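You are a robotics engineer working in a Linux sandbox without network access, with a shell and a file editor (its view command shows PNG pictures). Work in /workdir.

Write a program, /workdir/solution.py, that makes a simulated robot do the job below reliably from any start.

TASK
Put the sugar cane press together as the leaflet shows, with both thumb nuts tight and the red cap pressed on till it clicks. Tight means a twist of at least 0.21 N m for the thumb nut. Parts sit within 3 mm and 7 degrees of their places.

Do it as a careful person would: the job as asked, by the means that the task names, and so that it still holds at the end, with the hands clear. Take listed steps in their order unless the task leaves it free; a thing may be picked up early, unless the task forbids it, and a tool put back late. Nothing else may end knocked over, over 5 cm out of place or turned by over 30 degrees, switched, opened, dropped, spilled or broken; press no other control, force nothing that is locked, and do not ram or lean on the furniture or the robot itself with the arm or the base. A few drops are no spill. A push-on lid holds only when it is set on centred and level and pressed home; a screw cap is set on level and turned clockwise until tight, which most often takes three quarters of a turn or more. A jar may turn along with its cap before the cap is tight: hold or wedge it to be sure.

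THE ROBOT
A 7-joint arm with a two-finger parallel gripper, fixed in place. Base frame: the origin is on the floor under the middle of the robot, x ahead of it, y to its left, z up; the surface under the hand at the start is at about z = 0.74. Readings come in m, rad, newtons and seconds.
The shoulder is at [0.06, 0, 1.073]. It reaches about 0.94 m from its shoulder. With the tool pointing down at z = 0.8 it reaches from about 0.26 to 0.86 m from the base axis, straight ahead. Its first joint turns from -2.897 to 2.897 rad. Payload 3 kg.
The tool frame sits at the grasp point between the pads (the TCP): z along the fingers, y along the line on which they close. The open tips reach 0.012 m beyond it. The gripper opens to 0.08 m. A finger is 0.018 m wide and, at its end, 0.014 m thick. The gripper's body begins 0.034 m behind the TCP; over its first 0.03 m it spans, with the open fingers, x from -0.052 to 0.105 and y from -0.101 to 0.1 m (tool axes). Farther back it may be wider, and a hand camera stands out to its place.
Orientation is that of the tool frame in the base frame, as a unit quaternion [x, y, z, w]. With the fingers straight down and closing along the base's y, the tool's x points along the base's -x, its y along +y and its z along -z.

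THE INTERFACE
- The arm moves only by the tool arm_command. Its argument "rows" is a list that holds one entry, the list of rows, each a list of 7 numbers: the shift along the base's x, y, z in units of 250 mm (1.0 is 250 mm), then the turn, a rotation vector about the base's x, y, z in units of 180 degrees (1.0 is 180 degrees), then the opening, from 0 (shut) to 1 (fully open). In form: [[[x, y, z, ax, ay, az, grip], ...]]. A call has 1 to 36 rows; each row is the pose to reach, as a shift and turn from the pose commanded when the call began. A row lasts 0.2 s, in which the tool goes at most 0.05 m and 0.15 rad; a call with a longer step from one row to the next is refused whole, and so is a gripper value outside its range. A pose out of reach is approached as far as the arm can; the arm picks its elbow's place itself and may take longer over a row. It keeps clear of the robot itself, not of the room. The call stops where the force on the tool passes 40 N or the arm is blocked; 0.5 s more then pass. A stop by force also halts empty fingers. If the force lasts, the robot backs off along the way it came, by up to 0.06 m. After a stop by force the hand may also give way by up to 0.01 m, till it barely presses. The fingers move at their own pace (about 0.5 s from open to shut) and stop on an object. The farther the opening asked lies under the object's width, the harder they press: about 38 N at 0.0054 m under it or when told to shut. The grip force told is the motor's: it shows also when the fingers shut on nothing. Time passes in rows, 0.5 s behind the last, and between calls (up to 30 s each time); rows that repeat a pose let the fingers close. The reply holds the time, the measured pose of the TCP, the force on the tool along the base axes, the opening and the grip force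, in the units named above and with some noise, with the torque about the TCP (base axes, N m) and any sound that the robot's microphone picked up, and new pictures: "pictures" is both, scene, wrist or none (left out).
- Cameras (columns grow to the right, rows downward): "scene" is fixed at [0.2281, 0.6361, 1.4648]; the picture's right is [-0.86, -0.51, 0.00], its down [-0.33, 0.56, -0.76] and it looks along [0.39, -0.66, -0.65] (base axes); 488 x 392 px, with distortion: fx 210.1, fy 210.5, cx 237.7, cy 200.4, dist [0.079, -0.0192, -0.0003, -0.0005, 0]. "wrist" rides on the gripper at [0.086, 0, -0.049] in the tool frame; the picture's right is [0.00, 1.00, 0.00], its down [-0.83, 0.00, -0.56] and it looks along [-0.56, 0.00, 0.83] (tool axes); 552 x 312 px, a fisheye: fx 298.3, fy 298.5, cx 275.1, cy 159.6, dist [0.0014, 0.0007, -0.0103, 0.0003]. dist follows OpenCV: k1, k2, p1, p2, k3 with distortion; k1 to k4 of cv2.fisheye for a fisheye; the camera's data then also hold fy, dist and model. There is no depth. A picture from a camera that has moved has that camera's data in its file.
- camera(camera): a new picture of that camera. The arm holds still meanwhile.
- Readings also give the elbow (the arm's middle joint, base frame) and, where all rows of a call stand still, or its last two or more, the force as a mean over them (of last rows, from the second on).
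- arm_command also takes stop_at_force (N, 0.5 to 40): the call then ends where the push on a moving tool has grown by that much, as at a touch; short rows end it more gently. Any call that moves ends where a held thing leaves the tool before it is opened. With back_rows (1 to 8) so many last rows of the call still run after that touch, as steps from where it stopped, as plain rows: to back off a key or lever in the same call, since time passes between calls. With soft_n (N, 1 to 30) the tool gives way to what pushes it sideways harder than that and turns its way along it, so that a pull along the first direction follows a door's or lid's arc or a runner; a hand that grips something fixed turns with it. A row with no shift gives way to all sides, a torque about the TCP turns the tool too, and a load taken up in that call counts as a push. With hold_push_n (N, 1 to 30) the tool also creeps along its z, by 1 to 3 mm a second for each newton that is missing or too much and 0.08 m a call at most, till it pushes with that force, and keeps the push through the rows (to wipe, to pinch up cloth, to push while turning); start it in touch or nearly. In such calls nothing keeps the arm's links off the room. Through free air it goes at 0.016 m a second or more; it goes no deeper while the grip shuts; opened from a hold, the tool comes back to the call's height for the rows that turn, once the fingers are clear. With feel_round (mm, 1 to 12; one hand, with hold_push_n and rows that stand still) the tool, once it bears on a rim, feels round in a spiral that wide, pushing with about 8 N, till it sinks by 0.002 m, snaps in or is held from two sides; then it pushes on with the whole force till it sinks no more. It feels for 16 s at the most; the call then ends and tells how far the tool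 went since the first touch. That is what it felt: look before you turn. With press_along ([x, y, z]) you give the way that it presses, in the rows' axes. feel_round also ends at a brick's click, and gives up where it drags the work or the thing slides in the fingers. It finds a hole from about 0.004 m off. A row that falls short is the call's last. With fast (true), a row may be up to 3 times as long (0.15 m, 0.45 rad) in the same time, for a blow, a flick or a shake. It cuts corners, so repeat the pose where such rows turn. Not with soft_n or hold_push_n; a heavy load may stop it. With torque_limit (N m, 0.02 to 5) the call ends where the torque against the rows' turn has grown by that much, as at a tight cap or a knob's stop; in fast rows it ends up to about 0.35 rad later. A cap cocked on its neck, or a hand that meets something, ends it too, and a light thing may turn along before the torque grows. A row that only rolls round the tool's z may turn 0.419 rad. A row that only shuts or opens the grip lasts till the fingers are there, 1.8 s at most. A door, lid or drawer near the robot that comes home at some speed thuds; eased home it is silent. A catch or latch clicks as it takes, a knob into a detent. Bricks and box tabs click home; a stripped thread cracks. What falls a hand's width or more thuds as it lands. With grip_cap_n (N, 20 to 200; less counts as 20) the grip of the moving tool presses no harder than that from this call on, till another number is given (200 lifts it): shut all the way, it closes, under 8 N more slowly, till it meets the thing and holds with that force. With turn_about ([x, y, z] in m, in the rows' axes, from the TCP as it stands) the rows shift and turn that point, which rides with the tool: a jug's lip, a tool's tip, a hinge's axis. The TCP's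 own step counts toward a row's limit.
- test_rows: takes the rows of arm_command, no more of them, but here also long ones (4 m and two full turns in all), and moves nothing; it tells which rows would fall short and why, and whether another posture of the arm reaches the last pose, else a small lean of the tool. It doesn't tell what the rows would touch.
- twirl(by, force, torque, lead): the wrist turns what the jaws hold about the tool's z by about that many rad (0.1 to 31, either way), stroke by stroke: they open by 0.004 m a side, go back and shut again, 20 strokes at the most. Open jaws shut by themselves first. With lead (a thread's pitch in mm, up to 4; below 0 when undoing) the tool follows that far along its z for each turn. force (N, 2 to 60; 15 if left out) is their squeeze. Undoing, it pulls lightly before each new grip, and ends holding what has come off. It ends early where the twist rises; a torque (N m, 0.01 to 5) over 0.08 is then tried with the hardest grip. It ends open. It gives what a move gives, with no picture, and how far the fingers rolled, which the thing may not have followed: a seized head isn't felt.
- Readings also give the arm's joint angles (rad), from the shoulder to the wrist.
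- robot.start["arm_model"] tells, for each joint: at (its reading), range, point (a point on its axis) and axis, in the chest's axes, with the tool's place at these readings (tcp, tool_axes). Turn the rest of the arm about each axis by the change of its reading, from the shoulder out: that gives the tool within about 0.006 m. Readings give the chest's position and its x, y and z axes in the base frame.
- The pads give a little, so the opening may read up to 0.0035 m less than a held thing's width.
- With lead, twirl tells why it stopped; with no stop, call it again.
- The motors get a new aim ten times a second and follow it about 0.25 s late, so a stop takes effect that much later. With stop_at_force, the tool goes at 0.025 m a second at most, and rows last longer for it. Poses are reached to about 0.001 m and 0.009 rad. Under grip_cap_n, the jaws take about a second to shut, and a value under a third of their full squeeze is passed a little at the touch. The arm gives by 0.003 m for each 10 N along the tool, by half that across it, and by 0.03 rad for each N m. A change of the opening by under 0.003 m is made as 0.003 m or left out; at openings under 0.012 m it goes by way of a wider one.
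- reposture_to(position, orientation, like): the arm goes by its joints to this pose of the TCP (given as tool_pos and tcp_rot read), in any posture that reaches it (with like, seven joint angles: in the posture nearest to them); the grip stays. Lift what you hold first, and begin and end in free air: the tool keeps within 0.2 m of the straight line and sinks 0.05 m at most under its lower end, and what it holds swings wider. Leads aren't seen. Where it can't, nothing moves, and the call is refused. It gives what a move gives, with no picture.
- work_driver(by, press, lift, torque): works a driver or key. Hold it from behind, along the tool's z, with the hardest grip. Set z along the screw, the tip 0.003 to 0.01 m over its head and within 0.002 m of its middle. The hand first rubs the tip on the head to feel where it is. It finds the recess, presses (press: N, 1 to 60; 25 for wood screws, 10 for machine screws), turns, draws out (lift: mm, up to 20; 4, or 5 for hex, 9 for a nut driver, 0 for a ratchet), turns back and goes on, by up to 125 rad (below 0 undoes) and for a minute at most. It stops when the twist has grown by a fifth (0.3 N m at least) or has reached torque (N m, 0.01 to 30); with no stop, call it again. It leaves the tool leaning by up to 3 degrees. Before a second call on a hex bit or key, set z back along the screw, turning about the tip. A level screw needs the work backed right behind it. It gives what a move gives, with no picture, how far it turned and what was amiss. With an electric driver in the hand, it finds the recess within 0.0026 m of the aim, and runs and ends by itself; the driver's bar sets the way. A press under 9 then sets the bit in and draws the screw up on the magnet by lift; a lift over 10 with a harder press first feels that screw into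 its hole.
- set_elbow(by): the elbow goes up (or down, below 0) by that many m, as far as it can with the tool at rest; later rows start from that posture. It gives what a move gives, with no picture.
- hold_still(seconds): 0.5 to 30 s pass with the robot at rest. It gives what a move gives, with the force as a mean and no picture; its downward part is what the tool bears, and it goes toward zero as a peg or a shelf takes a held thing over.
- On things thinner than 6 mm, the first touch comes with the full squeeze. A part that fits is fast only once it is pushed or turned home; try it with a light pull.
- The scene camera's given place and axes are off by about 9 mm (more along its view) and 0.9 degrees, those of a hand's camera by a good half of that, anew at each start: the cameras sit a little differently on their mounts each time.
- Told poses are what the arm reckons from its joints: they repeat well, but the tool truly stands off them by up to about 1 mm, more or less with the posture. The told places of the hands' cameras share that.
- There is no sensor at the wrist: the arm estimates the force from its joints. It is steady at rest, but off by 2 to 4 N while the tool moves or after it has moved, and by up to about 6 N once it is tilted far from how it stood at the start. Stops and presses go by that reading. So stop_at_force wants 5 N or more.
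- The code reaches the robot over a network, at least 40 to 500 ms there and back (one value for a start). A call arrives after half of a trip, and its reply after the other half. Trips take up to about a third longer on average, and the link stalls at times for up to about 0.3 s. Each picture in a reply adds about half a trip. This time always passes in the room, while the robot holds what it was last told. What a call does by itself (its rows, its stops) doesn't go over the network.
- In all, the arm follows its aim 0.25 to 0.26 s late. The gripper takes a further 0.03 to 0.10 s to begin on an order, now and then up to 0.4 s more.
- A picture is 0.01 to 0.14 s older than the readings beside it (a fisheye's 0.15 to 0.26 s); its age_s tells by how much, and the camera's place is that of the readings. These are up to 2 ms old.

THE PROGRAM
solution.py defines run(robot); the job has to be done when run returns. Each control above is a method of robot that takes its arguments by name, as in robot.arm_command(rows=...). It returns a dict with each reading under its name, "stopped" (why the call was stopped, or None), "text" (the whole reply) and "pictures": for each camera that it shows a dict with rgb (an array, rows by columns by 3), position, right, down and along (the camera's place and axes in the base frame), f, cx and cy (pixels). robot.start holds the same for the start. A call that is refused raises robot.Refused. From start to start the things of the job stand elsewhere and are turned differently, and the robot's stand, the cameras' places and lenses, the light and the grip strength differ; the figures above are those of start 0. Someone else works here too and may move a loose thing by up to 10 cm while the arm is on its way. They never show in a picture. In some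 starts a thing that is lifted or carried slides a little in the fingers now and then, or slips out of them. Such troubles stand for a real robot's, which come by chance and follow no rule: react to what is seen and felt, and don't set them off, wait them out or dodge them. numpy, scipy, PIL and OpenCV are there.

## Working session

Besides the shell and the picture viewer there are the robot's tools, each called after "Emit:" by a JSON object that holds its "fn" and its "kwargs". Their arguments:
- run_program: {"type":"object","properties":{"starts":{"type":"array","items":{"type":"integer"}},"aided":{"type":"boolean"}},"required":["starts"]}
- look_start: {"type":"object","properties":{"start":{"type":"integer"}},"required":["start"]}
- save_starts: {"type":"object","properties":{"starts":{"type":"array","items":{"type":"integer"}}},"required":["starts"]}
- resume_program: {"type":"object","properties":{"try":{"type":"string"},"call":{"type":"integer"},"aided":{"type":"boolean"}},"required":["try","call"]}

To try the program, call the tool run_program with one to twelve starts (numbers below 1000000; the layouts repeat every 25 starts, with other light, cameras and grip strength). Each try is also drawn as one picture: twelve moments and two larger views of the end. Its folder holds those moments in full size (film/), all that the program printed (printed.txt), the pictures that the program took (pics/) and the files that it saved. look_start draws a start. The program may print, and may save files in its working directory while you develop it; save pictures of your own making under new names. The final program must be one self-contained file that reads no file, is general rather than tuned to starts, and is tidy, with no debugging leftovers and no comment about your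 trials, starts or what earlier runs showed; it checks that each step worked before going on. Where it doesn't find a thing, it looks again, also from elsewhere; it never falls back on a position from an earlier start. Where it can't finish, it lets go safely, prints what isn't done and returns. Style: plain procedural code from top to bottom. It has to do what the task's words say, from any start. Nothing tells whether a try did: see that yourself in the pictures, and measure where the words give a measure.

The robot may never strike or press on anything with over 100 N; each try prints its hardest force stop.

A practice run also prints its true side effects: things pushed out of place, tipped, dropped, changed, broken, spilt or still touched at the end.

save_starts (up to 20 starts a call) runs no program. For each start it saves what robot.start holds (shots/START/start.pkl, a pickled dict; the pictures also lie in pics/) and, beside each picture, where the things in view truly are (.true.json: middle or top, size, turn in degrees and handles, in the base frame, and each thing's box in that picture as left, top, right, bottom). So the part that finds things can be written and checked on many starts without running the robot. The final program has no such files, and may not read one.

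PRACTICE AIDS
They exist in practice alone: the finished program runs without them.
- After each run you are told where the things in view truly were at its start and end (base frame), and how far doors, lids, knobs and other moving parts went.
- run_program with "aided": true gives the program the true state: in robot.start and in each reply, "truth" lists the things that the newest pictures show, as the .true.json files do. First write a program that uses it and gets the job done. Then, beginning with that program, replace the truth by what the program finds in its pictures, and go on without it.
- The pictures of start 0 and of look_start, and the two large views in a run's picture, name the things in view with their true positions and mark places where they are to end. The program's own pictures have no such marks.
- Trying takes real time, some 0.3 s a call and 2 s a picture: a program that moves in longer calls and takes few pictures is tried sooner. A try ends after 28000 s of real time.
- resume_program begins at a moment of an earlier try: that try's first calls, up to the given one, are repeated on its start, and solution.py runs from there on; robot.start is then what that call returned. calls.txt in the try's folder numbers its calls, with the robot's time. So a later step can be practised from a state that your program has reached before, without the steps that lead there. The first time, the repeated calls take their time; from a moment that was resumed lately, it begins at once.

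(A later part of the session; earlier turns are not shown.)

Emit:
{"fn": "run_program", "kwargs": {"starts": [125,126,127,128,129,130,131,132,133,134,135,149]}}

```text
start 125: the program ran to its end; ended at 1571 s after 580 calls; force stops 0; side effects: none; picture: runs/040_start125/film.png
truly, at the start (base frame, m): cane press base middle [0.635, -0.002, 0.807], turned -85.0 degrees; brass bush middle [0.574, 0.178, 0.75], turned 131.0 degrees; short roller middle [0.811, 0.32, 0.761], turned 112.0 degrees; spacer sleeve middle [0.514, 0.196, 0.776], turned 125.0 degrees; gear wheel middle [0.471, -0.23, 0.752], turned 119.0 degrees; brass bush middle [0.499, 0.314, 0.75], turned 110.0 degrees; drive roller middle [0.715, 0.439, 0.811], turned -159.0 degrees; spacer sleeve middle [0.546, 0.355, 0.776], turned -108.0 degrees; gear wheel middle [0.766, -0.23, 0.752], turned 83.0 degrees; top plate middle [0.668, -0.238, 0.746], turned -79.0 degrees; crank middle [0.782, -0.074, 0.771], turned -134.0 degrees; thumb nut middle [0.483, -0.079, 0.747], turned 144.0 degrees; thumb nut middle [0.526, -0.372, 0.747], turned 39.0 degrees; spindle cap middle [0.727, -0.413, 0.748], turned 29.0 degrees
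truly, at the end (base frame, m): cane press base middle [0.635, -0.002, 0.807], turned -85.0 degrees; short roller middle [0.647, 0.023, 0.82], turned 5.0 degrees; spacer sleeve middle [0.642, 0.078, 0.806], turned -141.0 degrees; gear wheel middle [0.647, 0.023, 0.868], turned -175.0 degrees; drive roller middle [0.651, -0.024, 0.833], turned -162.0 degrees; spacer sleeve middle [0.655, -0.081, 0.806], turned 116.0 degrees; gear wheel middle [0.651, -0.024, 0.868], turned 18.0 degrees; top plate middle [0.649, 0.0, 0.848], turned -85.0 degrees; crank middle [0.611, -0.037, 0.91], turned -161.0 degrees; thumb nut middle [0.642, 0.079, 0.861], turned 147.0 degrees; thumb nut middle [0.655, -0.081, 0.861], turned -18.0 degrees; spindle cap middle [0.651, -0.024, 0.903], turned 73.0 degrees; cane press leaflet middle [0.939, 0.03, 0.873], turned -90.0 degrees; roller holder middle [0.716, 0.244, 0.753], turned -67.0 degrees
ank 0.78 d [-0.3  0.1  0.2] rot [ 0.  -0.2  0.7]  
147 1519 base base 0.82 d [-0.5 -0.2] 0.23
148 1522 down crank True from [ 24.   -0.1 169.1] to [ 23.2   0.7 140.2] lean 0
149 1529 base base 0.89 d [0.  0.5] -0.06
150 1529 check crank driv - plat 0.68 gear 0.85 slee - bush - bush - nut 0.61 nut 0.66 shor - slee - gear 0.77 cran 0.65
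151 1538 located cap 0.84/0.84 d [ 0.5 -0.3] 0
152 1542 located cap 0.74/0.64 d [0.  0.5] 0
153 1549 gripped cap w 21.2 lean 0 0.62 F 27 at [-0.1  0.  13.5]
154 1555 held cap 0.77 d [-0.7  0.1  0.4] rot [-0.  -0.2  0. ]  
155 1555 base base 0.80 d [ 0.  -0.3] -0.07
156 1561 down cap True from [ 24.1  -0.4 169.2] to [ 23.7   0.2 156. ] lean 0
  * 1562 heard snap
157 1562 down cap True from [ 23.7   0.2 156. ] to [ 23.6   0.5 154.4] lean -0
158 1568 base base 0.77 d [0.7 0.2] 0.03
159 1568 check cap driv - plat 0.71 gear 0.80 slee - bush - bush - nut 0.66 nut 0.56 cap 0.82 shor - slee - gear 0.72 cran 0.36
The press is together.
END 1571 cpu 126
real 2615

start 126: the program ran to its end; ended at 1114 s after 401 calls; force stops 1, the hardest at 40 N; side effects: none; picture: runs/040_start126/film.png
truly, at the start (base frame, m): cane press base middle [0.452, 0.397, 0.807], turned -162.0 degrees; brass bush middle [0.633, 0.566, 0.75], turned 89.0 degrees; short roller middle [0.326, 0.566, 0.798], turned -54.0 degrees; spacer sleeve middle [0.24, 0.592, 0.776], turned 157.0 degrees; gear wheel middle [0.661, 0.257, 0.752], turned -169.0 degrees; brass bush middle [0.299, 0.717, 0.75], turned -2.0 degrees; drive roller middle [0.581, 0.523, 0.811], turned -8.0 degrees; spacer sleeve middle [0.489, 0.61, 0.776], turned -58.0 degrees; gear wheel middle [0.77, 0.094, 0.752], turned -152.0 degrees; top plate middle [0.606, 0.164, 0.746], turned -25.0 degrees; crank middle [0.765, 0.396, 0.771], turned 24.0 degrees; thumb nut middle [0.646, 0.437, 0.747], turned -98.0 degrees; thumb nut middle [0.765, 0.217, 0.747], turned -29.0 degrees; spindle cap middle [0.767, 0.294, 0.748], turned 110.0 degrees
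truly, at the end (base frame, m): cane press base middle [0.451, 0.397, 0.807], turned -162.0 degrees; short roller middle [0.479, 0.391, 0.82], turned 18.0 degrees; spacer sleeve middle [0.531, 0.408, 0.806], turned 85.0 degrees; gear wheel middle [0.478, 0.391, 0.868], turned -162.0 degrees; drive roller middle [0.432, 0.376, 0.833], turned -56.0 degrees; spacer sleeve middle [0.379, 0.359, 0.806], turned -10.0 degrees; gear wheel middle [0.432, 0.376, 0.868], turned -146.0 degrees; top plate middle [0.455, 0.384, 0.848], turned -162.0 degrees; crank middle [0.409, 0.412, 0.909], turned 123.0 degrees; thumb nut middle [0.531, 0.408, 0.861], turned 117.0 degrees; thumb nut middle [0.379, 0.359, 0.861], turned -16.0 degrees; spindle cap middle [0.432, 0.376, 0.903], turned -160.0 degrees; roller holder middle [0.428, 0.704, 0.753], turned -45.0 degrees
067 held crank 0.73 d [-0.  0.  0.] rot [-0.   0.5 -0.2]  
112 1067 base base 0.82 d [ 0.3 -0.9] 0.00
113 1073 down crank True from [ 24.5   0.2 168.5] to [ 24.1  -0.3 140. ] lean 0
114 1078 base base 0.87 d [0.1 0.7] 0.06
115 1078 check crank driv - shor - plat 0.54 cran 0.62 gear 0.92 gear 0.79 slee - slee - bush - bush - nut - nut 0.67
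116 1084 located cap 0.64/0.66 d [-0.1  0.2] 0
117 1088 located cap 0.67/0.67 d [0.2 0.4] 0
118 1095 gripped cap w 20.9 lean -0 0.69 F 28 at [-0.7  0.1 13.6]
119 1100 held cap 0.73 d [-0.1  0.  -0. ] rot [-0.  -0.1  0. ]  
120 1100 base base 0.82 d [-0.2 -0.3] 0.02
121 1105 down cap True from [ 24.1  -0.2 169.1] to [ 24.3  -0.3 155.4] lean -0
  * 1106 heard snap
122 1106 down cap True from [ 24.3  -0.3 155.4] to [ 23.6  -0.3 154.2] lean 0
123 1111 base base 0.89 d [0.3 0.2] 0.08
124 1111 check cap driv - shor - plat 0.66 cran 0.53 gear 0.85 gear 0.79 slee - slee - bush - bush - nut - nut 0.58 cap 0.72
The press is together.
END 1114 cpu 91
real 2182

start 127: the program ran to its end; ended at 998 s after 374 calls; force stops 0; side effects: none; picture: runs/040_start127/film.png
truly, at the start (base frame, m): cane press base middle [0.646, 0.185, 0.807], turned -97.0 degrees; brass bush middle [0.77, 0.259, 0.75], turned -174.0 degrees; short roller middle [0.441, 0.545, 0.798], turned 118.0 degrees; spacer sleeve middle [0.672, 0.394, 0.776], turned -37.0 degrees; gear wheel middle [0.714, 0.001, 0.752], turned -55.0 degrees; brass bush middle [0.568, 0.545, 0.75], turned -70.0 degrees; drive roller middle [0.483, 0.173, 0.811], turned -43.0 degrees; spacer sleeve middle [0.602, 0.348, 0.776], turned -72.0 degrees; gear wheel middle [0.584, -0.11, 0.752], turned 34.0 degrees; top plate middle [0.704, -0.243, 0.746], turned 8.0 degrees; crank middle [0.774, 0.121, 0.771], turned 88.0 degrees; thumb nut middle [0.676, -0.076, 0.747], turned -178.0 degrees; thumb nut middle [0.41, -0.106, 0.747], turned -163.0 degrees; spindle cap middle [0.506, -0.047, 0.748], turned -75.0 degrees
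truly, at the end (base frame, m): cane press base middle [0.645, 0.185, 0.807], turned -97.0 degrees; short roller middle [0.662, 0.207, 0.82], turned 83.0 degrees; spacer sleeve middle [0.649, 0.103, 0.806], turned -43.0 degrees; gear wheel middle [0.656, 0.159, 0.868], turned -82.0 degrees; drive roller middle [0.656, 0.16, 0.833], turned 9.0 degrees; gear wheel middle [0.662, 0.207, 0.868], turned 83.0 degrees; top plate middle [0.659, 0.184, 0.848], turned 83.0 degrees; crank middle [0.614, 0.153, 0.909], turned -171.0 degrees; thumb nut middle [0.65, 0.104, 0.861], turned 142.0 degrees; thumb nut middle [0.668, 0.263, 0.861], turned -161.0 degrees; spindle cap middle [0.656, 0.16, 0.903], turned -72.0 degrees; cane press leaflet middle [0.939, 0.18, 0.873], turned -90.0 degrees; roller holder middle [0.75, 0.395, 0.753], turned -90.0 degrees
   0.3] -0
100 945 gripped crank w 23.2 lean 0 0.71 F 42 at [ 0.3  0.5 14.4]
101 951 held crank 0.73 d [-0.5 -0.1  0.3] rot [ 0.   3.6 -0.3] SLID 
102 951 base base 0.80 d [0.3 0.1] 0.04
103 956 down crank True from [ 23.9   0.2 169.1] to [ 23.5   1.1 139.6] lean -4
104 961 base base 0.79 d [-0.5  0.1] -0.00
105 961 check crank driv - shor - plat 0.50 cran 0.51 gear - gear 0.77 slee - slee - bush - bush - nut 0.60 nut -
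106 971 located cap 0.67/0.68 d [-0.1 -0. ] 0
107 974 located cap 0.69/0.63 d [-0.2 -0. ] 0
108 983 gripped cap w 21.1 lean 0 0.65 F 41 at [-0.2 -0.  13.2]
109 988 held cap 0.67 d [-0.1  0.  -0.1] rot [ 0.  -0.3 -0. ]  
110 988 base base 0.76 d [ 0.  -0.1] 0.03
  * 991 heard snap
111 991 down cap True from [ 24.2  -0.1 169.6] to [ 23.8  -0.  154.6] lean 0
112 996 base base 0.86 d [-0.  -0.4] 0.17
113 996 check cap driv - shor - plat 0.75 cran 0.52 gear 0.84 gear 0.75 slee - slee - bush - bush - nut 0.55 nut 0.55 cap 0.77
The press is together.
END 998 cpu 74
real 2015

start 128: the program ran to its end; ended at 1139 s after 369 calls; force stops 0; side effects: none; picture: runs/040_start128/film.png
truly, at the start (base frame, m): cane press base middle [0.636, 0.15, 0.807], turned -90.0 degrees; brass bush middle [0.518, 0.221, 0.75], turned -133.0 degrees; short roller middle [0.769, 0.233, 0.798], turned -174.0 degrees; spacer sleeve middle [0.596, 0.482, 0.776], turned -78.0 degrees; gear wheel middle [0.696, -0.27, 0.752], turned 156.0 degrees; brass bush middle [0.661, 0.396, 0.75], turned -7.0 degrees; drive roller middle [0.543, 0.359, 0.811], turned -136.0 degrees; spacer sleeve middle [0.472, 0.39, 0.776], turned 172.0 degrees; gear wheel middle [0.441, 0.184, 0.752], turned -77.0 degrees; top plate middle [0.518, -0.055, 0.746], turned -16.0 degrees; crank middle [0.783, -0.072, 0.771], turned -58.0 degrees; thumb nut middle [0.66, -0.08, 0.747], turned -24.0 degrees; thumb nut middle [0.552, -0.186, 0.747], turned -147.0 degrees; spindle cap middle [0.739, -0.174, 0.748], turned 178.0 degrees
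truly, at the end (base frame, m): cane press base middle [0.634, 0.15, 0.807], turned -90.0 degrees; short roller middle [0.649, 0.173, 0.82], turned 90.0 degrees; spacer sleeve middle [0.647, 0.069, 0.806], turned -118.0 degrees; gear wheel middle [0.649, 0.125, 0.868], turned -165.0 degrees; drive roller middle [0.649, 0.126, 0.833], turned -166.0 degrees; spacer sleeve middle [0.649, 0.229, 0.806], turned 151.0 degrees; gear wheel middle [0.649, 0.173, 0.868], turned -90.0 degrees; top plate middle [0.649, 0.15, 0.848], turned 89.0 degrees; crank middle [0.608, 0.116, 0.91], turned -166.0 degrees; thumb nut middle [0.648, 0.07, 0.861], turned 34.0 degrees; thumb nut middle [0.649, 0.23, 0.861], turned -134.0 degrees; spindle cap middle [0.649, 0.126, 0.903], turned -154.0 degrees; cane press leaflet middle [0.93, 0.236, 0.873], turned -93.0 degrees; roller holder middle [0.75, 0.395, 0.753], turned -90.0 degrees
ipped crank w 23.5 lean 0 0.43 F 27 at [ 0.2 -0.2 14. ]
97 1090 held crank 0.47 d [ 0.1  0.1 -0. ] rot [-0.   0.8  0.1]  
98 1090 base base 0.77 d [-1.  -0.1] -0.09
99 1093 down crank True from [ 23.8  -0.6 169.2] to [ 24.1   0.4 139.7] lean 0
100 1099 base base 0.85 d [0.3 0.3] 0.10
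101 1099 check crank driv - shor - plat 0.68 cran 0.61 gear 0.91 gear 0.55 slee - slee - bush - bush - nut 0.50 nut 0.63
102 1108 located cap 0.73/0.76 d [0.5 0.8] 0
103 1113 located cap 0.70/0.65 d [-0.2  0.3] 0
104 1120 gripped cap w 21.3 lean 0 0.44 F 27 at [ 0.3  0.1 14. ]
105 1126 held cap 0.35 d [ 0.1  0.  -0.4] rot [ 0.  -5.4  0. ] SLID WIDE
106 1126 base base 0.77 d [-0.4  0.2] -0.05
  * 1130 heard snap
107 1130 down cap True from [ 24.6  -0.3 169.2] to [ 23.9   0.3 154.5] lean 6
108 1136 base base 0.69 d [ 1.  -0.2] -0.02
109 1136 check cap driv - shor - plat 0.59 cran 0.59 gear 0.75 gear 0.67 slee - slee - bush - bush - nut 0.53 nut 0.64 cap 0.77
The press is together.
END 1139 cpu 70
real 2287

start 129: the program ran to its end; ended at 1041 s after 403 calls; force stops 0; side effects: none; picture: runs/040_start129/film.png
truly, at the start (base frame, m): cane press base middle [0.549, 0.076, 0.807], turned -115.0 degrees; brass bush middle [0.721, 0.065, 0.75], turned 95.0 degrees; short roller middle [0.787, 0.171, 0.798], turned -121.0 degrees; spacer sleeve middle [0.548, 0.28, 0.776], turned -155.0 degrees; gear wheel middle [0.646, -0.134, 0.752], turned -169.0 degrees; brass bush middle [0.773, 0.072, 0.75], turned 104.0 degrees; drive roller middle [0.478, 0.268, 0.811], turned 56.0 degrees; spacer sleeve middle [0.712, 0.404, 0.776], turned 24.0 degrees; gear wheel middle [0.739, -0.014, 0.752], turned 159.0 degrees; top plate middle [0.538, -0.251, 0.746], turned 67.0 degrees; crank middle [0.758, -0.223, 0.771], turned -152.0 degrees; thumb nut middle [0.733, -0.401, 0.747], turned 158.0 degrees; thumb nut middle [0.908, -0.218, 0.747], turned -74.0 degrees; spindle cap middle [0.748, -0.088, 0.748], turned 33.0 degrees
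truly, at the end (base frame, m): cane press base middle [0.549, 0.076, 0.807], turned -115.0 degrees; short roller middle [0.571, 0.092, 0.82], turned -115.0 degrees; gear wheel middle [0.571, 0.092, 0.868], turned -115.0 degrees; drive roller middle [0.551, 0.048, 0.833], turned 79.0 degrees; spacer sleeve middle [0.526, -0.002, 0.806], turned -51.0 degrees; gear wheel middle [0.551, 0.048, 0.868], turned 169.0 degrees; top plate middle [0.561, 0.07, 0.848], turned 65.0 degrees; crank middle [0.509, 0.057, 0.91], turned 169.0 degrees; thumb nut middle [0.596, 0.142, 0.861], turned 132.0 degrees; thumb nut middle [0.527, -0.002, 0.861], turned -100.0 degrees; spindle cap middle [0.551, 0.048, 0.903], turned 37.0 degrees; roller holder middle [0.75, 0.295, 0.753], turned -90.0 degrees; cane press leaflet middle [0.937, 0.086, 0.873], turned -88.0 degrees
11 993 gripped crank w 23.4 lean 0 0.72 F 23 at [-0.1  0.1 13.9]
112 998 held crank 0.73 d [-0.5  0.1  0.3] rot [-0.   1.   0.3]  
113 998 base base 0.75 d [-0.2 -0.3] 0.11
114 1003 down crank True from [ 24.2   0.1 169.6] to [ 23.2   0.5 140.2] lean 1
115 1008 base base 0.87 d [0.2 0.1] -0.07
116 1008 check crank driv - shor - plat 0.71 cran 0.52 gear 0.63 gear 0.85 slee - slee - bush - bush - nut 0.75 nut 0.61
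117 1016 located cap 0.70/0.70 d [0.5 0.4] 0
118 1019 located cap 0.71/0.63 d [0.2 0.1] 0
119 1026 gripped cap w 21.3 lean 0 0.67 F 23 at [-0.4  0.1 13.7]
120 1031 held cap 0.68 d [-0.   0.1 -0. ] rot [ 0.  -0.4  0. ]  
121 1031 base base 0.76 d [-0.2  0.8] 0.03
  * 1034 heard snap
122 1034 down cap True from [ 23.7   0.2 168.9] to [ 23.8   0.5 155. ] lean 0
123 1038 base base 0.83 d [ 0.2 -0.3] -0.03
124 1038 check cap driv - shor - plat 0.64 cran 0.38 gear 0.73 gear 0.78 slee - slee - bush - bush - nut 0.59 nut 0.49 cap 0.74
The press is together.
END 1041 cpu 113
real 2114

start 130: the program ran to its end; ended at 1540 s after 523 calls; force stops 0; side effects: none; picture: runs/040_start130/film.png
truly, at the start (base frame, m): cane press base middle [0.581, -0.285, 0.807], turned -146.0 degrees; brass bush middle [0.833, -0.024, 0.75], turned -79.0 degrees; short roller middle [0.722, -0.357, 0.798], turned -105.0 degrees; spacer sleeve middle [0.949, -0.091, 0.776], turned 169.0 degrees; gear wheel middle [0.532, -0.7, 0.752], turned -10.0 degrees; brass bush middle [0.529, -0.12, 0.75], turned -48.0 degrees; drive roller middle [0.541, -0.05, 0.811], turned 34.0 degrees; spacer sleeve middle [0.698, 0.0, 0.776], turned -77.0 degrees; gear wheel middle [0.393, -0.555, 0.752], turned -34.0 degrees; top plate middle [0.344, -0.445, 0.746], turned -136.0 degrees; crank middle [0.597, -0.484, 0.771], turned -128.0 degrees; thumb nut middle [0.459, -0.464, 0.747], turned -19.0 degrees; thumb nut middle [0.377, -0.298, 0.747], turned -103.0 degrees; spindle cap middle [0.425, -0.623, 0.748], turned 84.0 degrees
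truly, at the end (base frame, m): cane press base middle [0.581, -0.285, 0.807], turned -146.0 degrees; short roller middle [0.608, -0.283, 0.82], turned -56.0 degrees; spacer sleeve middle [0.522, -0.341, 0.806], turned 99.0 degrees; gear wheel middle [0.569, -0.31, 0.868], turned 49.0 degrees; drive roller middle [0.569, -0.31, 0.833], turned -41.0 degrees; gear wheel middle [0.608, -0.283, 0.868], turned 34.0 degrees; top plate middle [0.589, -0.296, 0.848], turned -146.0 degrees; crank middle [0.537, -0.281, 0.909], turned 139.0 degrees; thumb nut middle [0.522, -0.341, 0.861], turned 12.0 degrees; thumb nut middle [0.655, -0.251, 0.861], turned -114.0 degrees; spindle cap middle [0.569, -0.309, 0.903], turned 89.0 degrees; cane press leaflet middle [0.815, -0.504, 0.873], turned -135.0 degrees; roller holder middle [0.845, -0.216, 0.753], turned -135.0 degrees
gripped crank w 23.2 lean -0 0.67 F 40 at [ 0.2  0.6 13.5]
139 1485 held crank 0.79 d [-0.1  0.   0.1] rot [-0.   0.4 -0. ]  
140 1485 base base 0.89 d [ 0.5 -0.1] 0.05
141 1490 down crank True from [ 24.2  -0.1 168.7] to [ 23.7   0.7 140.1] lean -1
142 1496 base base 0.89 d [-0.1  0.2] -0.06
143 1496 check crank shor - plat 0.62 cran 0.68 gear 0.83 slee - bush - bush - nut - driv - slee - nut 0.71 gear 0.66
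144 1507 located cap 0.68/0.69 d [-0.  -0.1] 0
145 1511 located cap 0.71/0.64 d [-0.2  0.3] 0
146 1521 gripped cap w 21.3 lean 0 0.60 F 40 at [-0.4  0.3 13.5]
147 1526 held cap 0.59 d [-0.1  0.1 -0.1] rot [-0.  -0.9 -0. ]  
148 1526 base base 0.75 d [-0.2  0.4] 0.04
  * 1530 heard snap
149 1530 down cap True from [ 23.8  -0.3 169.1] to [ 23.7   0.2 154.6] lean -0
150 1537 base base 0.71 d [-0.1 -0. ] 0.03
151 1537 check cap shor - plat 0.66 cran 0.40 gear 0.76 slee - bush - bush - nut 0.62 cap 0.81 driv - slee - nut 0.61 gear 0.74
The press is together.
END 1540 cpu 106
real 2707

start 131: the program ran to its end; ended at 1301 s after 471 calls; force stops 0; side effects: none; picture: runs/040_start131/film.png
truly, at the start (base frame, m): cane press base middle [0.644, 0.077, 0.807], turned -86.0 degrees; brass bush middle [0.551, 0.383, 0.75], turned 76.0 degrees; short roller middle [0.772, 0.176, 0.798], turned -22.0 degrees; spacer sleeve middle [0.611, 0.535, 0.776], turned -7.0 degrees; gear wheel middle [0.802, -0.216, 0.752], turned -27.0 degrees; brass bush middle [0.461, 0.013, 0.75], turned -24.0 degrees; drive roller middle [0.486, 0.07, 0.811], turned -93.0 degrees; spacer sleeve middle [0.583, 0.306, 0.776], turned 155.0 degrees; gear wheel middle [0.466, -0.076, 0.752], turned -50.0 degrees; top plate middle [0.601, -0.197, 0.746], turned -89.0 degrees; crank middle [0.708, -0.131, 0.771], turned 81.0 degrees; thumb nut middle [0.786, -0.138, 0.747], turned -42.0 degrees; thumb nut middle [0.69, -0.332, 0.747], turned -50.0 degrees; spindle cap middle [0.438, -0.182, 0.748], turned -66.0 degrees
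truly, at the end (base frame, m): cane press base middle [0.643, 0.077, 0.807], turned -86.0 degrees; short roller middle [0.655, 0.102, 0.82], turned -86.0 degrees; spacer sleeve middle [0.662, -0.001, 0.806], turned -153.0 degrees; gear wheel middle [0.658, 0.054, 0.868], turned 19.0 degrees; drive roller middle [0.658, 0.055, 0.833], turned -71.0 degrees; spacer sleeve middle [0.651, 0.158, 0.806], turned 148.0 degrees; gear wheel middle [0.655, 0.102, 0.868], turned 4.0 degrees; top plate middle [0.657, 0.079, 0.848], turned -86.0 degrees; crank middle [0.618, 0.041, 0.91], turned -161.0 degrees; thumb nut middle [0.662, -0.001, 0.861], turned 99.0 degrees; thumb nut middle [0.652, 0.158, 0.861], turned 83.0 degrees; spindle cap middle [0.658, 0.055, 0.903], turned -32.0 degrees; cane press leaflet middle [0.943, 0.077, 0.873], turned -91.0 degrees; roller holder middle [0.75, 0.295, 0.753], turned -90.0 degrees
ank 0.78 d [-0.4  0.1  0.2] rot [-0.   0.7  0.3]  
127 1257 base base 0.89 d [-0.1 -0.2] 0.05
128 1260 down crank True from [ 23.7   0.3 169.1] to [ 23.8   0.4 139.9] lean -1
129 1266 base base 0.84 d [-0.3 -0.7] -0.13
130 1266 check crank driv - shor - plat 0.58 cran 0.58 gear 0.87 gear 0.79 slee - slee - bush - bush - nut 0.64 nut 0.60
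131 1274 located cap 0.64/0.64 d [-0.5  0.1] 0
132 1278 located cap 0.64/0.63 d [0.1 0.5] 0
133 1284 gripped cap w 21.4 lean -0 0.70 F 21 at [ 0.6  0.  13.2]
134 1290 held cap 0.74 d [-0.6  0.   0.4] rot [-0. -0.  0.]  
135 1290 base base 0.76 d [0.3 1. ] 0.04
136 1293 down cap True from [ 23.8  -0.5 168.7] to [ 24.    0.5 156. ] lean -1
  * 1294 heard snap
137 1294 down cap True from [ 24.    0.5 156. ] to [ 24.1   0.7 154.6] lean -1
138 1299 base base 0.79 d [-0.   0.2] 0.16
139 1299 check cap driv - shor - plat 0.73 cran 0.38 gear 0.85 gear 0.80 slee - slee - bush - bush - nut 0.48 cap 0.86 nut 0.67
The press is together.
END 1301 cpu 95
real 2556

start 132: the program ran to its end; ended at 1142 s after 365 calls; force stops 0; side effects: none; picture: runs/040_start132/film.png
truly, at the start (base frame, m): cane press base middle [0.501, 0.19, 0.807], turned -82.0 degrees; brass bush middle [0.597, 0.412, 0.75], turned -28.0 degrees; short roller middle [0.779, 0.304, 0.798], turned 180.0 degrees; spacer sleeve middle [0.682, 0.263, 0.776], turned -159.0 degrees; gear wheel middle [0.615, -0.093, 0.752], turned 146.0 degrees; brass bush middle [0.487, 0.424, 0.75], turned -21.0 degrees; drive roller middle [0.664, 0.494, 0.811], turned 104.0 degrees; spacer sleeve middle [0.605, 0.526, 0.776], turned 7.0 degrees; gear wheel middle [0.757, -0.23, 0.752], turned -69.0 degrees; top plate middle [0.487, -0.183, 0.746], turned -178.0 degrees; crank middle [0.746, -0.105, 0.771], turned 176.0 degrees; thumb nut middle [0.801, 0.184, 0.747], turned -151.0 degrees; thumb nut middle [0.65, -0.181, 0.747], turned 136.0 degrees; spindle cap middle [0.781, -0.156, 0.748], turned -120.0 degrees
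truly, at the end (base frame, m): cane press base middle [0.5, 0.19, 0.807], turned -82.0 degrees; short roller middle [0.511, 0.216, 0.82], turned -172.0 degrees; gear wheel middle [0.51, 0.215, 0.868], turned -171.0 degrees; drive roller middle [0.517, 0.168, 0.833], turned 113.0 degrees; spacer sleeve middle [0.525, 0.113, 0.806], turned -25.0 degrees; gear wheel middle [0.517, 0.168, 0.868], turned -67.0 degrees; top plate middle [0.513, 0.192, 0.848], turned -82.0 degrees; crank middle [0.478, 0.152, 0.91], turned -157.0 degrees; thumb nut middle [0.525, 0.113, 0.861], turned -116.0 degrees; thumb nut middle [0.502, 0.271, 0.861], turned 84.0 degrees; spindle cap middle [0.517, 0.168, 0.903], turned -91.0 degrees
00 1087 gripped crank w 23.4 lean 0 0.63 F 25 at [ 0.3  0.2 12.8]
101 1092 held crank 0.59 d [-0.4 -0.   0.2] rot [-0.   0.7 -0.1]  
102 1092 base base 0.74 d [0.2 0.2] 0.10
103 1096 down crank True from [ 23.8  -0.4 169.4] to [ 23.6   0.1 140.3] lean 0
104 1103 base base 0.83 d [ 0.1 -0.1] 0.00
105 1103 check crank driv - shor - plat 0.53 cran 0.67 gear 0.70 gear 0.90 slee - slee - bush - nut 0.58 nut - bush -
106 1113 located cap 0.72/0.70 d [0.1 0.9] 0
107 1117 located cap 0.63/0.54 d [-0.4 -0.5] 0
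108 1124 gripped cap w 21.3 lean 0 0.57 F 24 at [ 0.7  0.  13.9]
109 1130 held cap 0.70 d [-0.1  0.  -0. ] rot [ 0.  -0.6  0. ]  
110 1130 base base 0.77 d [-0.4 -0.2] -0.11
  * 1134 heard snap
111 1134 down cap True from [ 23.6  -0.1 169.3] to [ 24.2   0.2 155.1] lean -0
112 1139 base base 0.75 d [0.3 0.5] -0.03
113 1139 check cap driv - shor - plat 0.74 cran 0.48 gear 0.71 gear 0.79 slee - slee - bush - nut 0.69 nut 0.68 cap 0.76 bush -
The press is together.
END 1142 cpu 68
real 2228

start 133: the program ran to its end; ended at 404 s after 156 calls; force stops 0; side effects: none; picture: runs/040_start133/film.png
truly, at the start (base frame, m): cane press base middle [0.654, 0.172, 0.807], turned 13.0 degrees; brass bush middle [0.82, 0.25, 0.75], turned 165.0 degrees; short roller middle [0.488, 0.464, 0.798], turned 19.0 degrees; spacer sleeve middle [0.554, 0.428, 0.776], turned -134.0 degrees; gear wheel middle [0.563, 0.009, 0.752], turned 3.0 degrees; brass bush middle [0.473, 0.255, 0.75], turned 163.0 degrees; drive roller middle [0.702, 0.476, 0.811], turned 137.0 degrees; spacer sleeve middle [0.697, 0.639, 0.776], turned 16.0 degrees; gear wheel middle [0.764, -0.086, 0.752], turned -18.0 degrees; top plate middle [0.569, -0.143, 0.746], turned -131.0 degrees; crank middle [0.86, -0.058, 0.771], turned 86.0 degrees; thumb nut middle [0.826, 0.12, 0.747], turned -65.0 degrees; thumb nut middle [0.684, -0.015, 0.747], turned 67.0 degrees; spindle cap middle [0.819, -0.163, 0.748], turned -117.0 degrees
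truly, at the end (base frame, m): cane press base middle [0.654, 0.172, 0.807], turned 13.0 degrees; brass bush middle [0.593, 0.372, 0.75], turned 122.0 degrees; short roller middle [0.488, 0.464, 0.798], turned 19.0 degrees; spacer sleeve middle [0.554, 0.428, 0.776], turned -134.0 degrees; gear wheel middle [0.563, 0.009, 0.752], turned 3.0 degrees; brass bush middle [0.628, 0.18, 0.767], turned -154.0 degrees; drive roller middle [0.702, 0.476, 0.811], turned 137.0 degrees; spacer sleeve middle [0.697, 0.639, 0.776], turned 16.0 degrees; gear wheel middle [0.764, -0.086, 0.752], turned -18.0 degrees; top plate middle [0.569, -0.143, 0.746], turned -131.0 degrees; crank middle [0.86, -0.058, 0.771], turned 86.0 degrees; thumb nut middle [0.826, 0.12, 0.747], turned -65.0 degrees; thumb nut middle [0.684, -0.015, 0.747], turned 67.0 degrees; spindle cap middle [0.819, -0.163, 0.748], turned -117.0 degrees; roller holder middle [0.8, 0.445, 0.753], turned -90.0 degrees; cane press leaflet middle [0.973, 0.231, 0.873], turned -89.0 degrees
.9 -2.6  0.5 -1.3]
Setback: a move fell short (stopped in row 15: the arm was blocked (forearm on something outside); the commanded pose is now the measured one)
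  * 384 hardest press of base, trunk or arm so far 34 N
  * 389 hardest press of base, trunk or arm so far 34 N
  * 392 hardest press of base, trunk or arm so far 34 N
  * 395 hardest press of base, trunk or arm so far 34 N
  * 400 heard thud
  * 400 hardest press of base, trunk or arm so far 34 N
  * stop 400 stopped in row 21: the held thing left the tool; the commanded pose is now the measured on [650.9 346.  149.9]
Setback: a move fell short (stopped in row 21: the held thing left the tool; the commanded pose is now the measured one)
  forget bush [667.1 356.1 330. ] up 0.27 yaw -150 w 0.0
  * 402 hardest press of base, trunk or arm so far 34 N
  * 404 hardest press of base, trunk or arm so far 34 N
Not done: bush, short roller, drive roller, sleeve, sleeve, plate, nut, nut, gear, gear, crank, cap
END 404 cpu 60
real 814

start 134: the program ran to its end; ended at 996 s after 384 calls; force stops 0; side effects: none; picture: runs/040_start134/film.png
truly, at the start (base frame, m): cane press base middle [0.636, 0.1, 0.807], turned -90.0 degrees; brass bush middle [0.464, 0.109, 0.75], turned 127.0 degrees; short roller middle [0.688, 0.498, 0.798], turned -43.0 degrees; spacer sleeve middle [0.619, 0.25, 0.776], turned -179.0 degrees; gear wheel middle [0.517, -0.034, 0.752], turned 84.0 degrees; brass bush middle [0.767, 0.039, 0.75], turned -164.0 degrees; drive roller middle [0.785, 0.191, 0.811], turned 24.0 degrees; spacer sleeve middle [0.489, 0.289, 0.776], turned -96.0 degrees; gear wheel middle [0.768, -0.04, 0.752], turned -88.0 degrees; top plate middle [0.46, -0.173, 0.746], turned 29.0 degrees; crank middle [0.612, -0.182, 0.771], turned 124.0 degrees; thumb nut middle [0.73, -0.22, 0.747], turned 168.0 degrees; thumb nut middle [0.86, -0.136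, 0.747], turned 165.0 degrees; spindle cap middle [0.579, -0.347, 0.748], turned 58.0 degrees
truly, at the end (base frame, m): cane press base middle [0.635, 0.1, 0.807], turned -90.0 degrees; short roller middle [0.65, 0.124, 0.82], turned -90.0 degrees; spacer sleeve middle [0.649, 0.02, 0.806], turned 158.0 degrees; gear wheel middle [0.65, 0.124, 0.868], turned 180.0 degrees; drive roller middle [0.65, 0.076, 0.833], turned 105.0 degrees; gear wheel middle [0.65, 0.076, 0.868], turned 15.0 degrees; top plate middle [0.649, 0.101, 0.848], turned 89.0 degrees; crank middle [0.608, 0.065, 0.909], turned -165.0 degrees; thumb nut middle [0.65, 0.18, 0.861], turned 166.0 degrees; thumb nut middle [0.649, 0.02, 0.861], turned -128.0 degrees; spindle cap middle [0.649, 0.076, 0.903], turned 108.0 degrees; cane press leaflet middle [0.935, 0.122, 0.873], turned -91.0 degrees; roller holder middle [0.75, 0.345, 0.753], turned -90.0 degrees
5]
106 950 held crank 0.77 d [-0.3  0.   0.2] rot [0.  0.  0.6]  
107 950 base base 0.74 d [-0.2 -0.4] 0.15
108 954 down crank True from [ 23.6   0.4 168.8] to [ 24.5   0.6 139.8] lean 0
109 959 base base 0.85 d [0.1 0. ] -0.05
110 959 check crank driv - shor - plat 0.68 cran 0.53 gear 0.89 gear 0.64 slee - slee - bush - bush - nut 0.65 nut 0.53
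111 968 located cap 0.68/0.69 d [0.4 0.9] 0
112 972 located cap 0.62/0.62 d [-0.8 -0.5] 0
113 980 gripped cap w 21.1 lean -0 0.62 F 25 at [ 0.2  0.1 14.3]
114 985 held cap 0.72 d [-0.8  0.1  0.5] rot [-0.  -0.2 -0. ]  
115 985 base base 0.79 d [-0.4  0.5] 0.10
116 988 down cap True from [ 24.1  -0.  168.8] to [ 24.1   0.5 155.8] lean 0
  * 989 heard snap
117 989 down cap True from [ 24.1   0.5 155.8] to [ 24.1   0.6 154.6] lean 0
118 994 base base 0.75 d [ 0.7 -0.1] 0.01
119 994 check cap driv - shor - plat 0.60 cran 0.49 gear 0.80 gear 0.76 slee - slee - bush - bush - nut 0.66 nut 0.63 cap 0.79
The press is together.
END 996 cpu 77
real 2116

start 135: the program ran to its end; ended at 1092 s after 390 calls; force stops 0; side effects: none; picture: runs/040_start135/film.png
truly, at the start (base frame, m): cane press base middle [0.48, -0.343, 0.807], turned 123.0 degrees; brass bush middle [0.532, -0.135, 0.75], turned 96.0 degrees; short roller middle [0.798, -0.102, 0.798], turned 113.0 degrees; spacer sleeve middle [0.65, -0.253, 0.776], turned -105.0 degrees; gear wheel middle [0.2, -0.614, 0.752], turned 82.0 degrees; brass bush middle [0.628, -0.446, 0.75], turned -90.0 degrees; drive roller middle [0.596, -0.196, 0.811], turned -73.0 degrees; spacer sleeve middle [0.48, -0.117, 0.776], turned 112.0 degrees; gear wheel middle [0.304, -0.716, 0.752], turned 147.0 degrees; top plate middle [0.319, -0.495, 0.746], turned 175.0 degrees; crank middle [0.418, -0.799, 0.771], turned -24.0 degrees; thumb nut middle [0.562, -0.515, 0.747], turned -154.0 degrees; thumb nut middle [0.475, -0.676, 0.747], turned 167.0 degrees; spindle cap middle [0.401, -0.682, 0.748], turned -138.0 degrees
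truly, at the end (base frame, m): cane press base middle [0.48, -0.343, 0.807], turned 123.0 degrees; short roller middle [0.481, -0.371, 0.82], turned 32.0 degrees; spacer sleeve middle [0.425, -0.284, 0.806], turned -22.0 degrees; gear wheel middle [0.48, -0.371, 0.868], turned 33.0 degrees; drive roller middle [0.455, -0.33, 0.833], turned -132.0 degrees; spacer sleeve middle [0.51, -0.419, 0.806], turned 54.0 degrees; gear wheel middle [0.455, -0.33, 0.868], turned 139.0 degrees; top plate middle [0.468, -0.351, 0.848], turned 122.0 degrees; crank middle [0.484, -0.299, 0.909], turned 48.0 degrees; thumb nut middle [0.511, -0.418, 0.861], turned 58.0 degrees; thumb nut middle [0.425, -0.283, 0.861], turned -155.0 degrees; spindle cap middle [0.455, -0.33, 0.903], turned -75.0 degrees; roller holder middle [0.774, -0.287, 0.753], turned -135.0 degrees
60 d [ 0.3  0.  -0.5] rot [-0.   2.1 -0. ]  
113 1048 base base 0.89 d [-0.4 -0.1] 0.12
114 1052 down crank True from [ 23.8  -0.1 169. ] to [ 23.7  -0.8 139.5] lean -0
115 1057 base base 0.87 d [0.6 0.2] 0.06
116 1057 check crank driv - shor - plat 0.63 cran 0.62 gear 0.83 gear 0.63 slee - slee - bush - nut - nut 0.46 bush -
117 1063 located cap 0.62/0.61 d [0.4 0.8] 0
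118 1067 located cap 0.69/0.62 d [ 0.1 -0. ] 0
119 1075 gripped cap w 21.2 lean 0 0.44 F 37 at [ 0.4 -0.1 14.1]
120 1080 held cap 0.37 d [-0.1  0.   0. ] rot [-0.  -0.1 -0. ]  
121 1080 base base 0.86 d [-0.5  0.2] 0.06
122 1083 down cap True from [ 24.1   0.1 169.3] to [ 23.5  -0.2 155.8] lean -0
  * 1084 heard snap
123 1084 down cap True from [ 23.5  -0.2 155.8] to [ 23.7  -0.2 154.5] lean -0
124 1090 base base 0.81 d [ 0.4 -0.5] -0.08
125 1090 check cap driv 0.56 shor 0.62 plat 0.61 cran 0.65 gear 0.78 gear 0.75 slee - slee - bush - nut 0.66 nut 0.60 cap 0.64 bush -
The press is together.
END 1092 cpu 108
real 2293

start 149: the program ran to its end; ended at 1202 s after 459 calls; force stops 0; side effects: none; picture: runs/040_start149/film.png
truly, at the start (base frame, m): cane press base middle [0.672, 0.001, 0.807], turned -33.0 degrees; brass bush middle [0.578, 0.174, 0.75], turned -126.0 degrees; short roller middle [0.45, 0.244, 0.798], turned 138.0 degrees; spacer sleeve middle [0.493, 0.171, 0.776], turned 38.0 degrees; gear wheel middle [0.477, -0.226, 0.752], turned 49.0 degrees; brass bush middle [0.452, 0.377, 0.75], turned 101.0 degrees; drive roller middle [0.642, 0.204, 0.761], turned 99.0 degrees; spacer sleeve middle [0.437, 0.041, 0.776], turned 45.0 degrees; gear wheel middle [0.666, -0.332, 0.752], turned -49.0 degrees; top plate middle [0.575, -0.255, 0.746], turned -90.0 degrees; crank middle [0.739, -0.213, 0.771], turned 68.0 degrees; thumb nut middle [0.761, -0.363, 0.747], turned 144.0 degrees; thumb nut middle [0.69, -0.456, 0.747], turned 164.0 degrees; spindle cap middle [0.871, -0.248, 0.748], turned -63.0 degrees
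truly, at the end (base frame, m): cane press base middle [0.671, 0.001, 0.807], turned -33.0 degrees; short roller middle [0.659, 0.025, 0.82], turned 57.0 degrees; gear wheel middle [0.659, 0.025, 0.868], turned 146.0 degrees; drive roller middle [0.699, 0.0, 0.833], turned 72.0 degrees; spacer sleeve middle [0.612, 0.056, 0.806], turned 111.0 degrees; gear wheel middle [0.699, -0.001, 0.868], turned -108.0 degrees; top plate middle [0.679, 0.013, 0.848], turned 146.0 degrees; crank middle [0.686, -0.041, 0.91], turned -108.0 degrees; thumb nut middle [0.746, -0.031, 0.861], turned 100.0 degrees; thumb nut middle [0.612, 0.056, 0.861], turned 68.0 degrees; spindle cap middle [0.699, 0.0, 0.903], turned 34.0 degrees; cane press leaflet middle [0.942, 0.049, 0.873], turned -91.0 degrees; roller holder middle [0.762, 0.239, 0.753], turned -80.0 degrees
lee - bush - nut 0.59 nut - bush -
129 1144 located cap 0.65/0.66 d [ 1.1 -0.8] 0
130 1151 located cap 0.59/0.60 d [0.6 0.4] 0
131 1158 gripped cap w 20.9 lean -25 0.71 F 24 at [ 3.8  0.  17.2]
132 1162 held cap 0.71 d [-0.3 -0.   0.2] rot [-0.  -0.1 -0. ]  
133 1168 set down cap [ 661.1 -264.7    8. ] up 1.00 yaw 10 tilt 0 lean -26
134 1172 located cap 0.67/0.67 d [ 0.  -0.8] -0
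135 1175 located cap 0.65/0.64 d [0.4 0.2] -0
136 1182 gripped cap w 20.9 lean 0 0.59 F 24 at [ 0.1  0.  13.5]
137 1189 held cap 0.69 d [-0.1  0.   0.1] rot [ 0.  -0.1 -0. ]  
138 1189 base base 0.69 d [ 0.4 -0.8] 0.07
139 1193 down cap True from [ 24.2   0.1 169. ] to [ 24.7   1.  156.1] lean 0
  * 1194 heard snap
140 1194 down cap True from [ 24.7   1.  156.1] to [ 24.6   0.5 154.8] lean 0
141 1200 base base 0.84 d [-0.1  0.2] 0.01
142 1200 check cap driv - shor - plat 0.73 cran 0.63 gear 0.83 gear 0.71 slee - slee - bush - nut 0.48 nut 0.67 cap 0.67 bush -
The press is together.
END 1202 cpu 114
real 2408
```

```bash
cd /workdir && grep -v '^$' runs/040_start133/printed.txt | grep -v "hardest press" | cut -c1-260 | head -90
```

```text
1 92 stock base cpu 30 missing [] leaflet 0.78; holder 0.85; drive roller 0.74; short roller 0.69; plate 0.84; crank 0.76; gear 0.87; gear 0.83; sleeve 0.78; sleeve 0.74; bush 0.86; bush 0.81; nut 0.80; nut 0.77; cap 0.87
2 127 located bush 0.87/0.87 d [0.6 0.3] 0
3 130 located bush 0.90/0.86 d [ 0.1 -0.1] 0
4 136 gripped bush w 26.7 lean 0 0.88 F 21 at [-0.1 -0.1 23. ]
5 140 held bush 0.80 d [ 0.2  0.  -0.2] rot [-0.  -0.3  0. ]  
6 140 base base 0.70 d [0.6 0.6] -0.07
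7 143 down bush True from [-24.3  -0.4  31.1] to [-23.5  -0.3  17. ] lean 0
8 148 base base 0.83 d [-0.4 -0.4] 0.01
9 148 check bush bush 0.86
10 152 located bush 0.84/0.84 d [0.5 0.5] 0
11 167 located bush 0.80/0.85 d [-0.7 -0.2] 0
12 174 gripped bush w 27.1 lean 10 0.74 F 21 at [-3.   0.  28.2]
13 181 held bush 0.84 d [-0.3 -0.1  0.2] rot [ 0.  -0.2  0. ]  
14 186 set down bush [653.  347.   12.5] up 1.00 yaw -110 tilt 0 lean 10
15 190 located bush 0.80/0.81 d [1.1 0.1] 0
16 194 located bush 0.70/0.84 d [-0.7  0.5] 0
17 200 gripped bush w 27.4 lean 0 0.86 F 22 at [ 0.5  0.2 23.3]
  * 203 heard thud
  * stop 203 stopped in row 8: the held thing left the tool; the commanded pose is now the measured one [668.7 271.1 122.8]
Setback: a move fell short (stopped in row 8: the held thing left the tool; the commanded pose is now the measured one)
  forget bush [653.4 347.6  12.5] up 1.00 yaw -110 w 0.0
18 223 base base 0.78 d [-0.6 -0.1] 0.09
19 223 stock base cpu 3 missing [] bush 0.79 [679.7 313.6  14. ] up 0.00 yaw 45
20 232 located bush 0.75/0.75 d [0.6 0.5] -2 up 0.0
21 242 located bush 0.77/0.83 d [-0.7 -0.4] 1 up 0.0
22 250 gripped bush w 26.4 lean -15 0.66 F 21 at [-15.8   0.1  16. ]
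  * 256 the forearm leant on something, up to 36 N 
  * stop 256 stopped in row 15: the arm was blocked (forearm on something outside); the commanded pose  [637.6 340.5  81.4]
  * joints [-0.3  0.9  0.8  1.9 -2.5  0.4 -1.2]
Setback: a move fell short (stopped in row 15: the arm was blocked (forearm on something outside); the commanded pose is now the measured one)
  * 281 the forearm leant on something, up to 93 N 
  * stop 281 stopped in row 15: the arm was blocked (forearm on something outside); the commanded pose  [638.  339.6  79. ]
  * joints [-0.4  1.   0.9  1.9 -2.5  0.5 -1.3]
Setback: a move fell short (stopped in row 15: the arm was blocked (forearm on something outside); the commanded pose is now the measured one)
  * 306 the forearm leant on something, up to 94 N 
  * stop 306 stopped in row 15: the arm was blocked (forearm on something outside); the commanded pose  [637.3 339.6  78.8]
  * joints [-0.4  1.   0.9  1.9 -2.5  0.5 -1.3]
Setback: a move fell short (stopped in row 15: the arm was blocked (forearm on something outside); the commanded pose is now the measured one)
  * 331 the forearm leant on something, up to 96 N 
  * stop 331 stopped in row 15: the arm was blocked (forearm on something outside); the commanded pose  [638.6 339.4  78. ]
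  * joints [-0.4  1.   0.9  1.9 -2.5  0.5 -1.3]
Setback: a move fell short (stopped in row 15: the arm was blocked (forearm on something outside); the commanded pose is now the measured one)
  * 356 the forearm leant on something, up to 97 N 
  * stop 356 stopped in row 15: the arm was blocked (forearm on something outside); the commanded pose  [637.7 339.   77.6]
  * joints [-0.4  1.   0.9  1.9 -2.5  0.5 -1.3]
Setback: a move fell short (stopped in row 15: the arm was blocked (forearm on something outside); the commanded pose is now the measured one)
  * 381 the forearm leant on something, up to 30 N 
  * stop 381 stopped in row 15: the arm was blocked (forearm on something outside); the commanded pose  [638.3 338.9  77.6]
  * joints [-0.4  1.   0.9  1.9 -2.6  0.5 -1.3]
Setback: a move fell short (stopped in row 15: the arm was blocked (forearm on something outside); the commanded pose is now the measured one)
  * 400 heard thud
  * stop 400 stopped in row 21: the held thing left the tool; the commanded pose is now the measured on [650.9 346.  149.9]
Setback: a move fell short (stopped in row 21: the held thing left the tool; the commanded pose is now the measured one)
  forget bush [667.1 356.1 330. ] up 0.27 yaw -150 w 0.0
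Not done: bush, short roller, drive roller, sleeve, sleeve, plate, nut, nut, gear, gear, crank, cap
END 404 cpu 60
real 814
```

```bash
cd /workdir && for d in runs/040_*; do echo == $d; [ $d = runs/040_start133 ] || grep -E "Setback|left the tool|\* stop|hardest|corners" $d/printed.txt | cut -c1-200 | awk '!s[$3 $4 $5]++' | head -12; done
```

```text
== runs/040_start125
  * stop 278 stopped in row 5: the held thing left the tool; the commanded pose is now the measured one [477.  573.4 165. ]
Setback: a move fell short (stopped in row 5: the held thing left the tool; the commanded pose is now the measured one)
  * stop 336 stopped in row 6: the held thing left the tool; the commanded pose is now the measured one [386.  571.5 165.1]
Setback: the short roller is not where it was
  * stop 524 stopped in row 4: the held thing left the tool; the commanded pose is now the measured one [514.3 196.7 193.6]
  * stop 923 the twist at the wrist rose to the torque asked for [642.6  79.1 134.3]
  * stop 950 the twist at the wrist rose to the torque asked for [642.4  78.6 133.8]
  * stop 1171 the twist at the wrist rose to the torque asked for [655.2 -80.7 135.8]
  * stop 1205 the twist at the wrist rose to the torque asked for [655.2 -80.3 133.7]
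  * stop 1309 stopped in row 9: the held thing left the tool; the commanded pose is now the measured one [ 723.2 -130.2  184.9]
  * stop 1471 stopped in row 11: the held thing left the tool; the commanded pose is now the measured on [ 649.4 -157.6  160.5]
== runs/040_start126
  * stop 650 the twist at the wrist rose to the torque asked for [531.9 408.6 135.8]
  * stop 675 the twist at the wrist rose to the torque asked for [531.3 409.1 133.7]
  * stop 697 stopped in row 6: the force on the tool passed its limit at 40 N (the readings are from af [752.5 211.8  48. ]
Setback: a move fell short (stopped in row 6: the force on the tool passed its limit at 40 N (the readings are from after the stop); the commanded pose is now the measured one)
  * stop 919 the twist at the wrist rose to the torque asked for [379.5 359.2 135.8]
  * stop 966 the twist at the wrist rose to the torque asked for [379.1 359.4 133.7]
== runs/040_start127
  * stop 546 the twist at the wrist rose to the torque asked for [668.3 262.8 134.9]
  * stop 571 the twist at the wrist rose to the torque asked for [668.7 263.2 134. ]
  * stop 788 the twist at the wrist rose to the torque asked for [649.5 103.8 135.2]
  * stop 821 the twist at the wrist rose to the torque asked for [650.1 103.7 134.1]
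== runs/040_start128
  * stop 583 the twist at the wrist rose to the torque asked for [649.7 230.3 135.6]
  * stop 635 the twist at the wrist rose to the torque asked for [649.4 230.3 135.4]
  * stop 702 the twist at the wrist rose to the torque asked for [649.7 230.1 135.6]
  * stop 735 the twist at the wrist rose to the torque asked for [649.1 230.4 134. ]
  * stop 945 the twist at the wrist rose to the torque asked for [648.   69.9 134.6]
  * stop 970 the twist at the wrist rose to the torque asked for [649.9  69.1 134.4]
== runs/040_start129
  * stop 534 the twist at the wrist rose to the torque asked for [595.9 142.4 135.2]
  * stop 560 the twist at the wrist rose to the torque asked for [595.5 142.4 133.9]
  * stop 857 the twist at the wrist rose to the torque asked for [526.4  -2.5 135.2]
  * stop 881 the twist at the wrist rose to the torque asked for [527.4  -2.7 133.9]
== runs/040_start130
  * stop 291 stopped in row 4: the held thing left the tool; the commanded pose is now the measured one [541.3 -49.7 222.2]
Setback: a move fell short (stopped in row 4: the held thing left the tool; the commanded pose is now the measured one)
  * stop 464 stopped in row 4: the held thing left the tool; the commanded pose is now the measured one [749.7 -91.3 193. ]
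  * stop 795 the twist at the wrist rose to the torque asked for [ 655.7 -250.9  135.6]
  * stop 841 the twist at the wrist rose to the torque asked for [ 655.5 -250.6  133.9]
  * stop 870 stopped in row 3: the held thing left the tool; the commanded pose is now the measured one [ 458.9 -463.8  126.8]
  * stop 1112 the twist at the wrist rose to the torque asked for [ 522.8 -341.1  135.7]
  * stop 1161 the twist at the wrist rose to the torque asked for [ 523.1 -341.   134.9]
  * stop 1180 the twist at the wrist rose to the torque asked for [ 523.7 -340.9  134. ]
  * stop 1195 the twist at the wrist rose to the torque asked for [ 523.3 -341.   133.9]
  * stop 1337 stopped in row 12: the held thing left the tool; the commanded pose is now the measured on [ 310.7 -693.3   60.5]
== runs/040_start131
  * stop 394 stopped in row 4: the held thing left the tool; the commanded pose is now the measured one [ 689.5 -331.5  151.8]
Setback: a move fell short (stopped in row 4: the held thing left the tool; the commanded pose is now the measured one)
Setback: the nut does not show clearly where it was
Setback: the nut is not where it was
  * stop 710 the twist at the wrist rose to the torque asked for [651.6 157.5 134.8]
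  * stop 768 the twist at the wrist rose to the torque asked for [651.8 157.8 135.3]
  * stop 802 the twist at the wrist rose to the torque asked for [651.9 157.1 135. ]
  * stop 828 the twist at the wrist rose to the torque asked for [651.6 158.1 136. ]
  * stop 851 the twist at the wrist rose to the torque asked for [651.6 157.9 134.1]
  * stop 1073 the twist at the wrist rose to the torque asked for [662.1  -1.4 135.2]
  * stop 1107 the twist at the wrist rose to the torque asked for [662.2  -1.4 134.4]
== runs/040_start132
Setback: the bush is not where it was
  * stop 608 the twist at the wrist rose to the torque asked for [502.  272.4 136.2]
  * stop 635 the twist at the wrist rose to the torque asked for [501.9 271.4 134.2]
  * stop 853 the twist at the wrist rose to the torque asked for [525.1 113.1 135.5]
  * stop 938 the twist at the wrist rose to the torque asked for [524.2 112.8 134.9]
  * stop 973 the twist at the wrist rose to the torque asked for [524.3 113.  133.7]
== runs/040_start133
== runs/040_start134
  * stop 532 the twist at the wrist rose to the torque asked for [649.4 181.  135.7]
  * stop 556 the twist at the wrist rose to the torque asked for [650.  181.2 133.1]
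  * stop 795 the twist at the wrist rose to the torque asked for [649.3  20.8 134.9]
  * stop 828 the twist at the wrist rose to the torque asked for [649.7  20.2 133.8]
== runs/040_start135
  * stop 154 stopped in row 4: the held thing left the tool; the commanded pose is now the measured one [ 629.6 -445.3  130.7]
Setback: a move fell short (stopped in row 4: the held thing left the tool; the commanded pose is now the measured one)
  * stop 628 the twist at the wrist rose to the torque asked for [ 510.9 -418.3  135.6]
  * stop 669 the twist at the wrist rose to the torque asked for [ 511.1 -418.1  134.1]
  * stop 879 the twist at the wrist rose to the torque asked for [ 425.4 -283.6  135.6]
  * stop 893 the twist at the wrist rose to the torque asked for [ 425.  -283.3  134.1]
  * stop 909 the twist at the wrist rose to the torque asked for [ 424.7 -282.4  134.3]
== runs/040_start149
Setback: the bush is not where it was
  * stop 721 the twist at the wrist rose to the torque asked for [611.8  56.3 135.3]
  * stop 748 the twist at the wrist rose to the torque asked for [611.3  56.7 134. ]
  * stop 962 the twist at the wrist rose to the torque asked for [745.5 -31.1 135.3]
  * stop 987 the twist at the wrist rose to the torque asked for [745.6 -30.7 134.5]
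```

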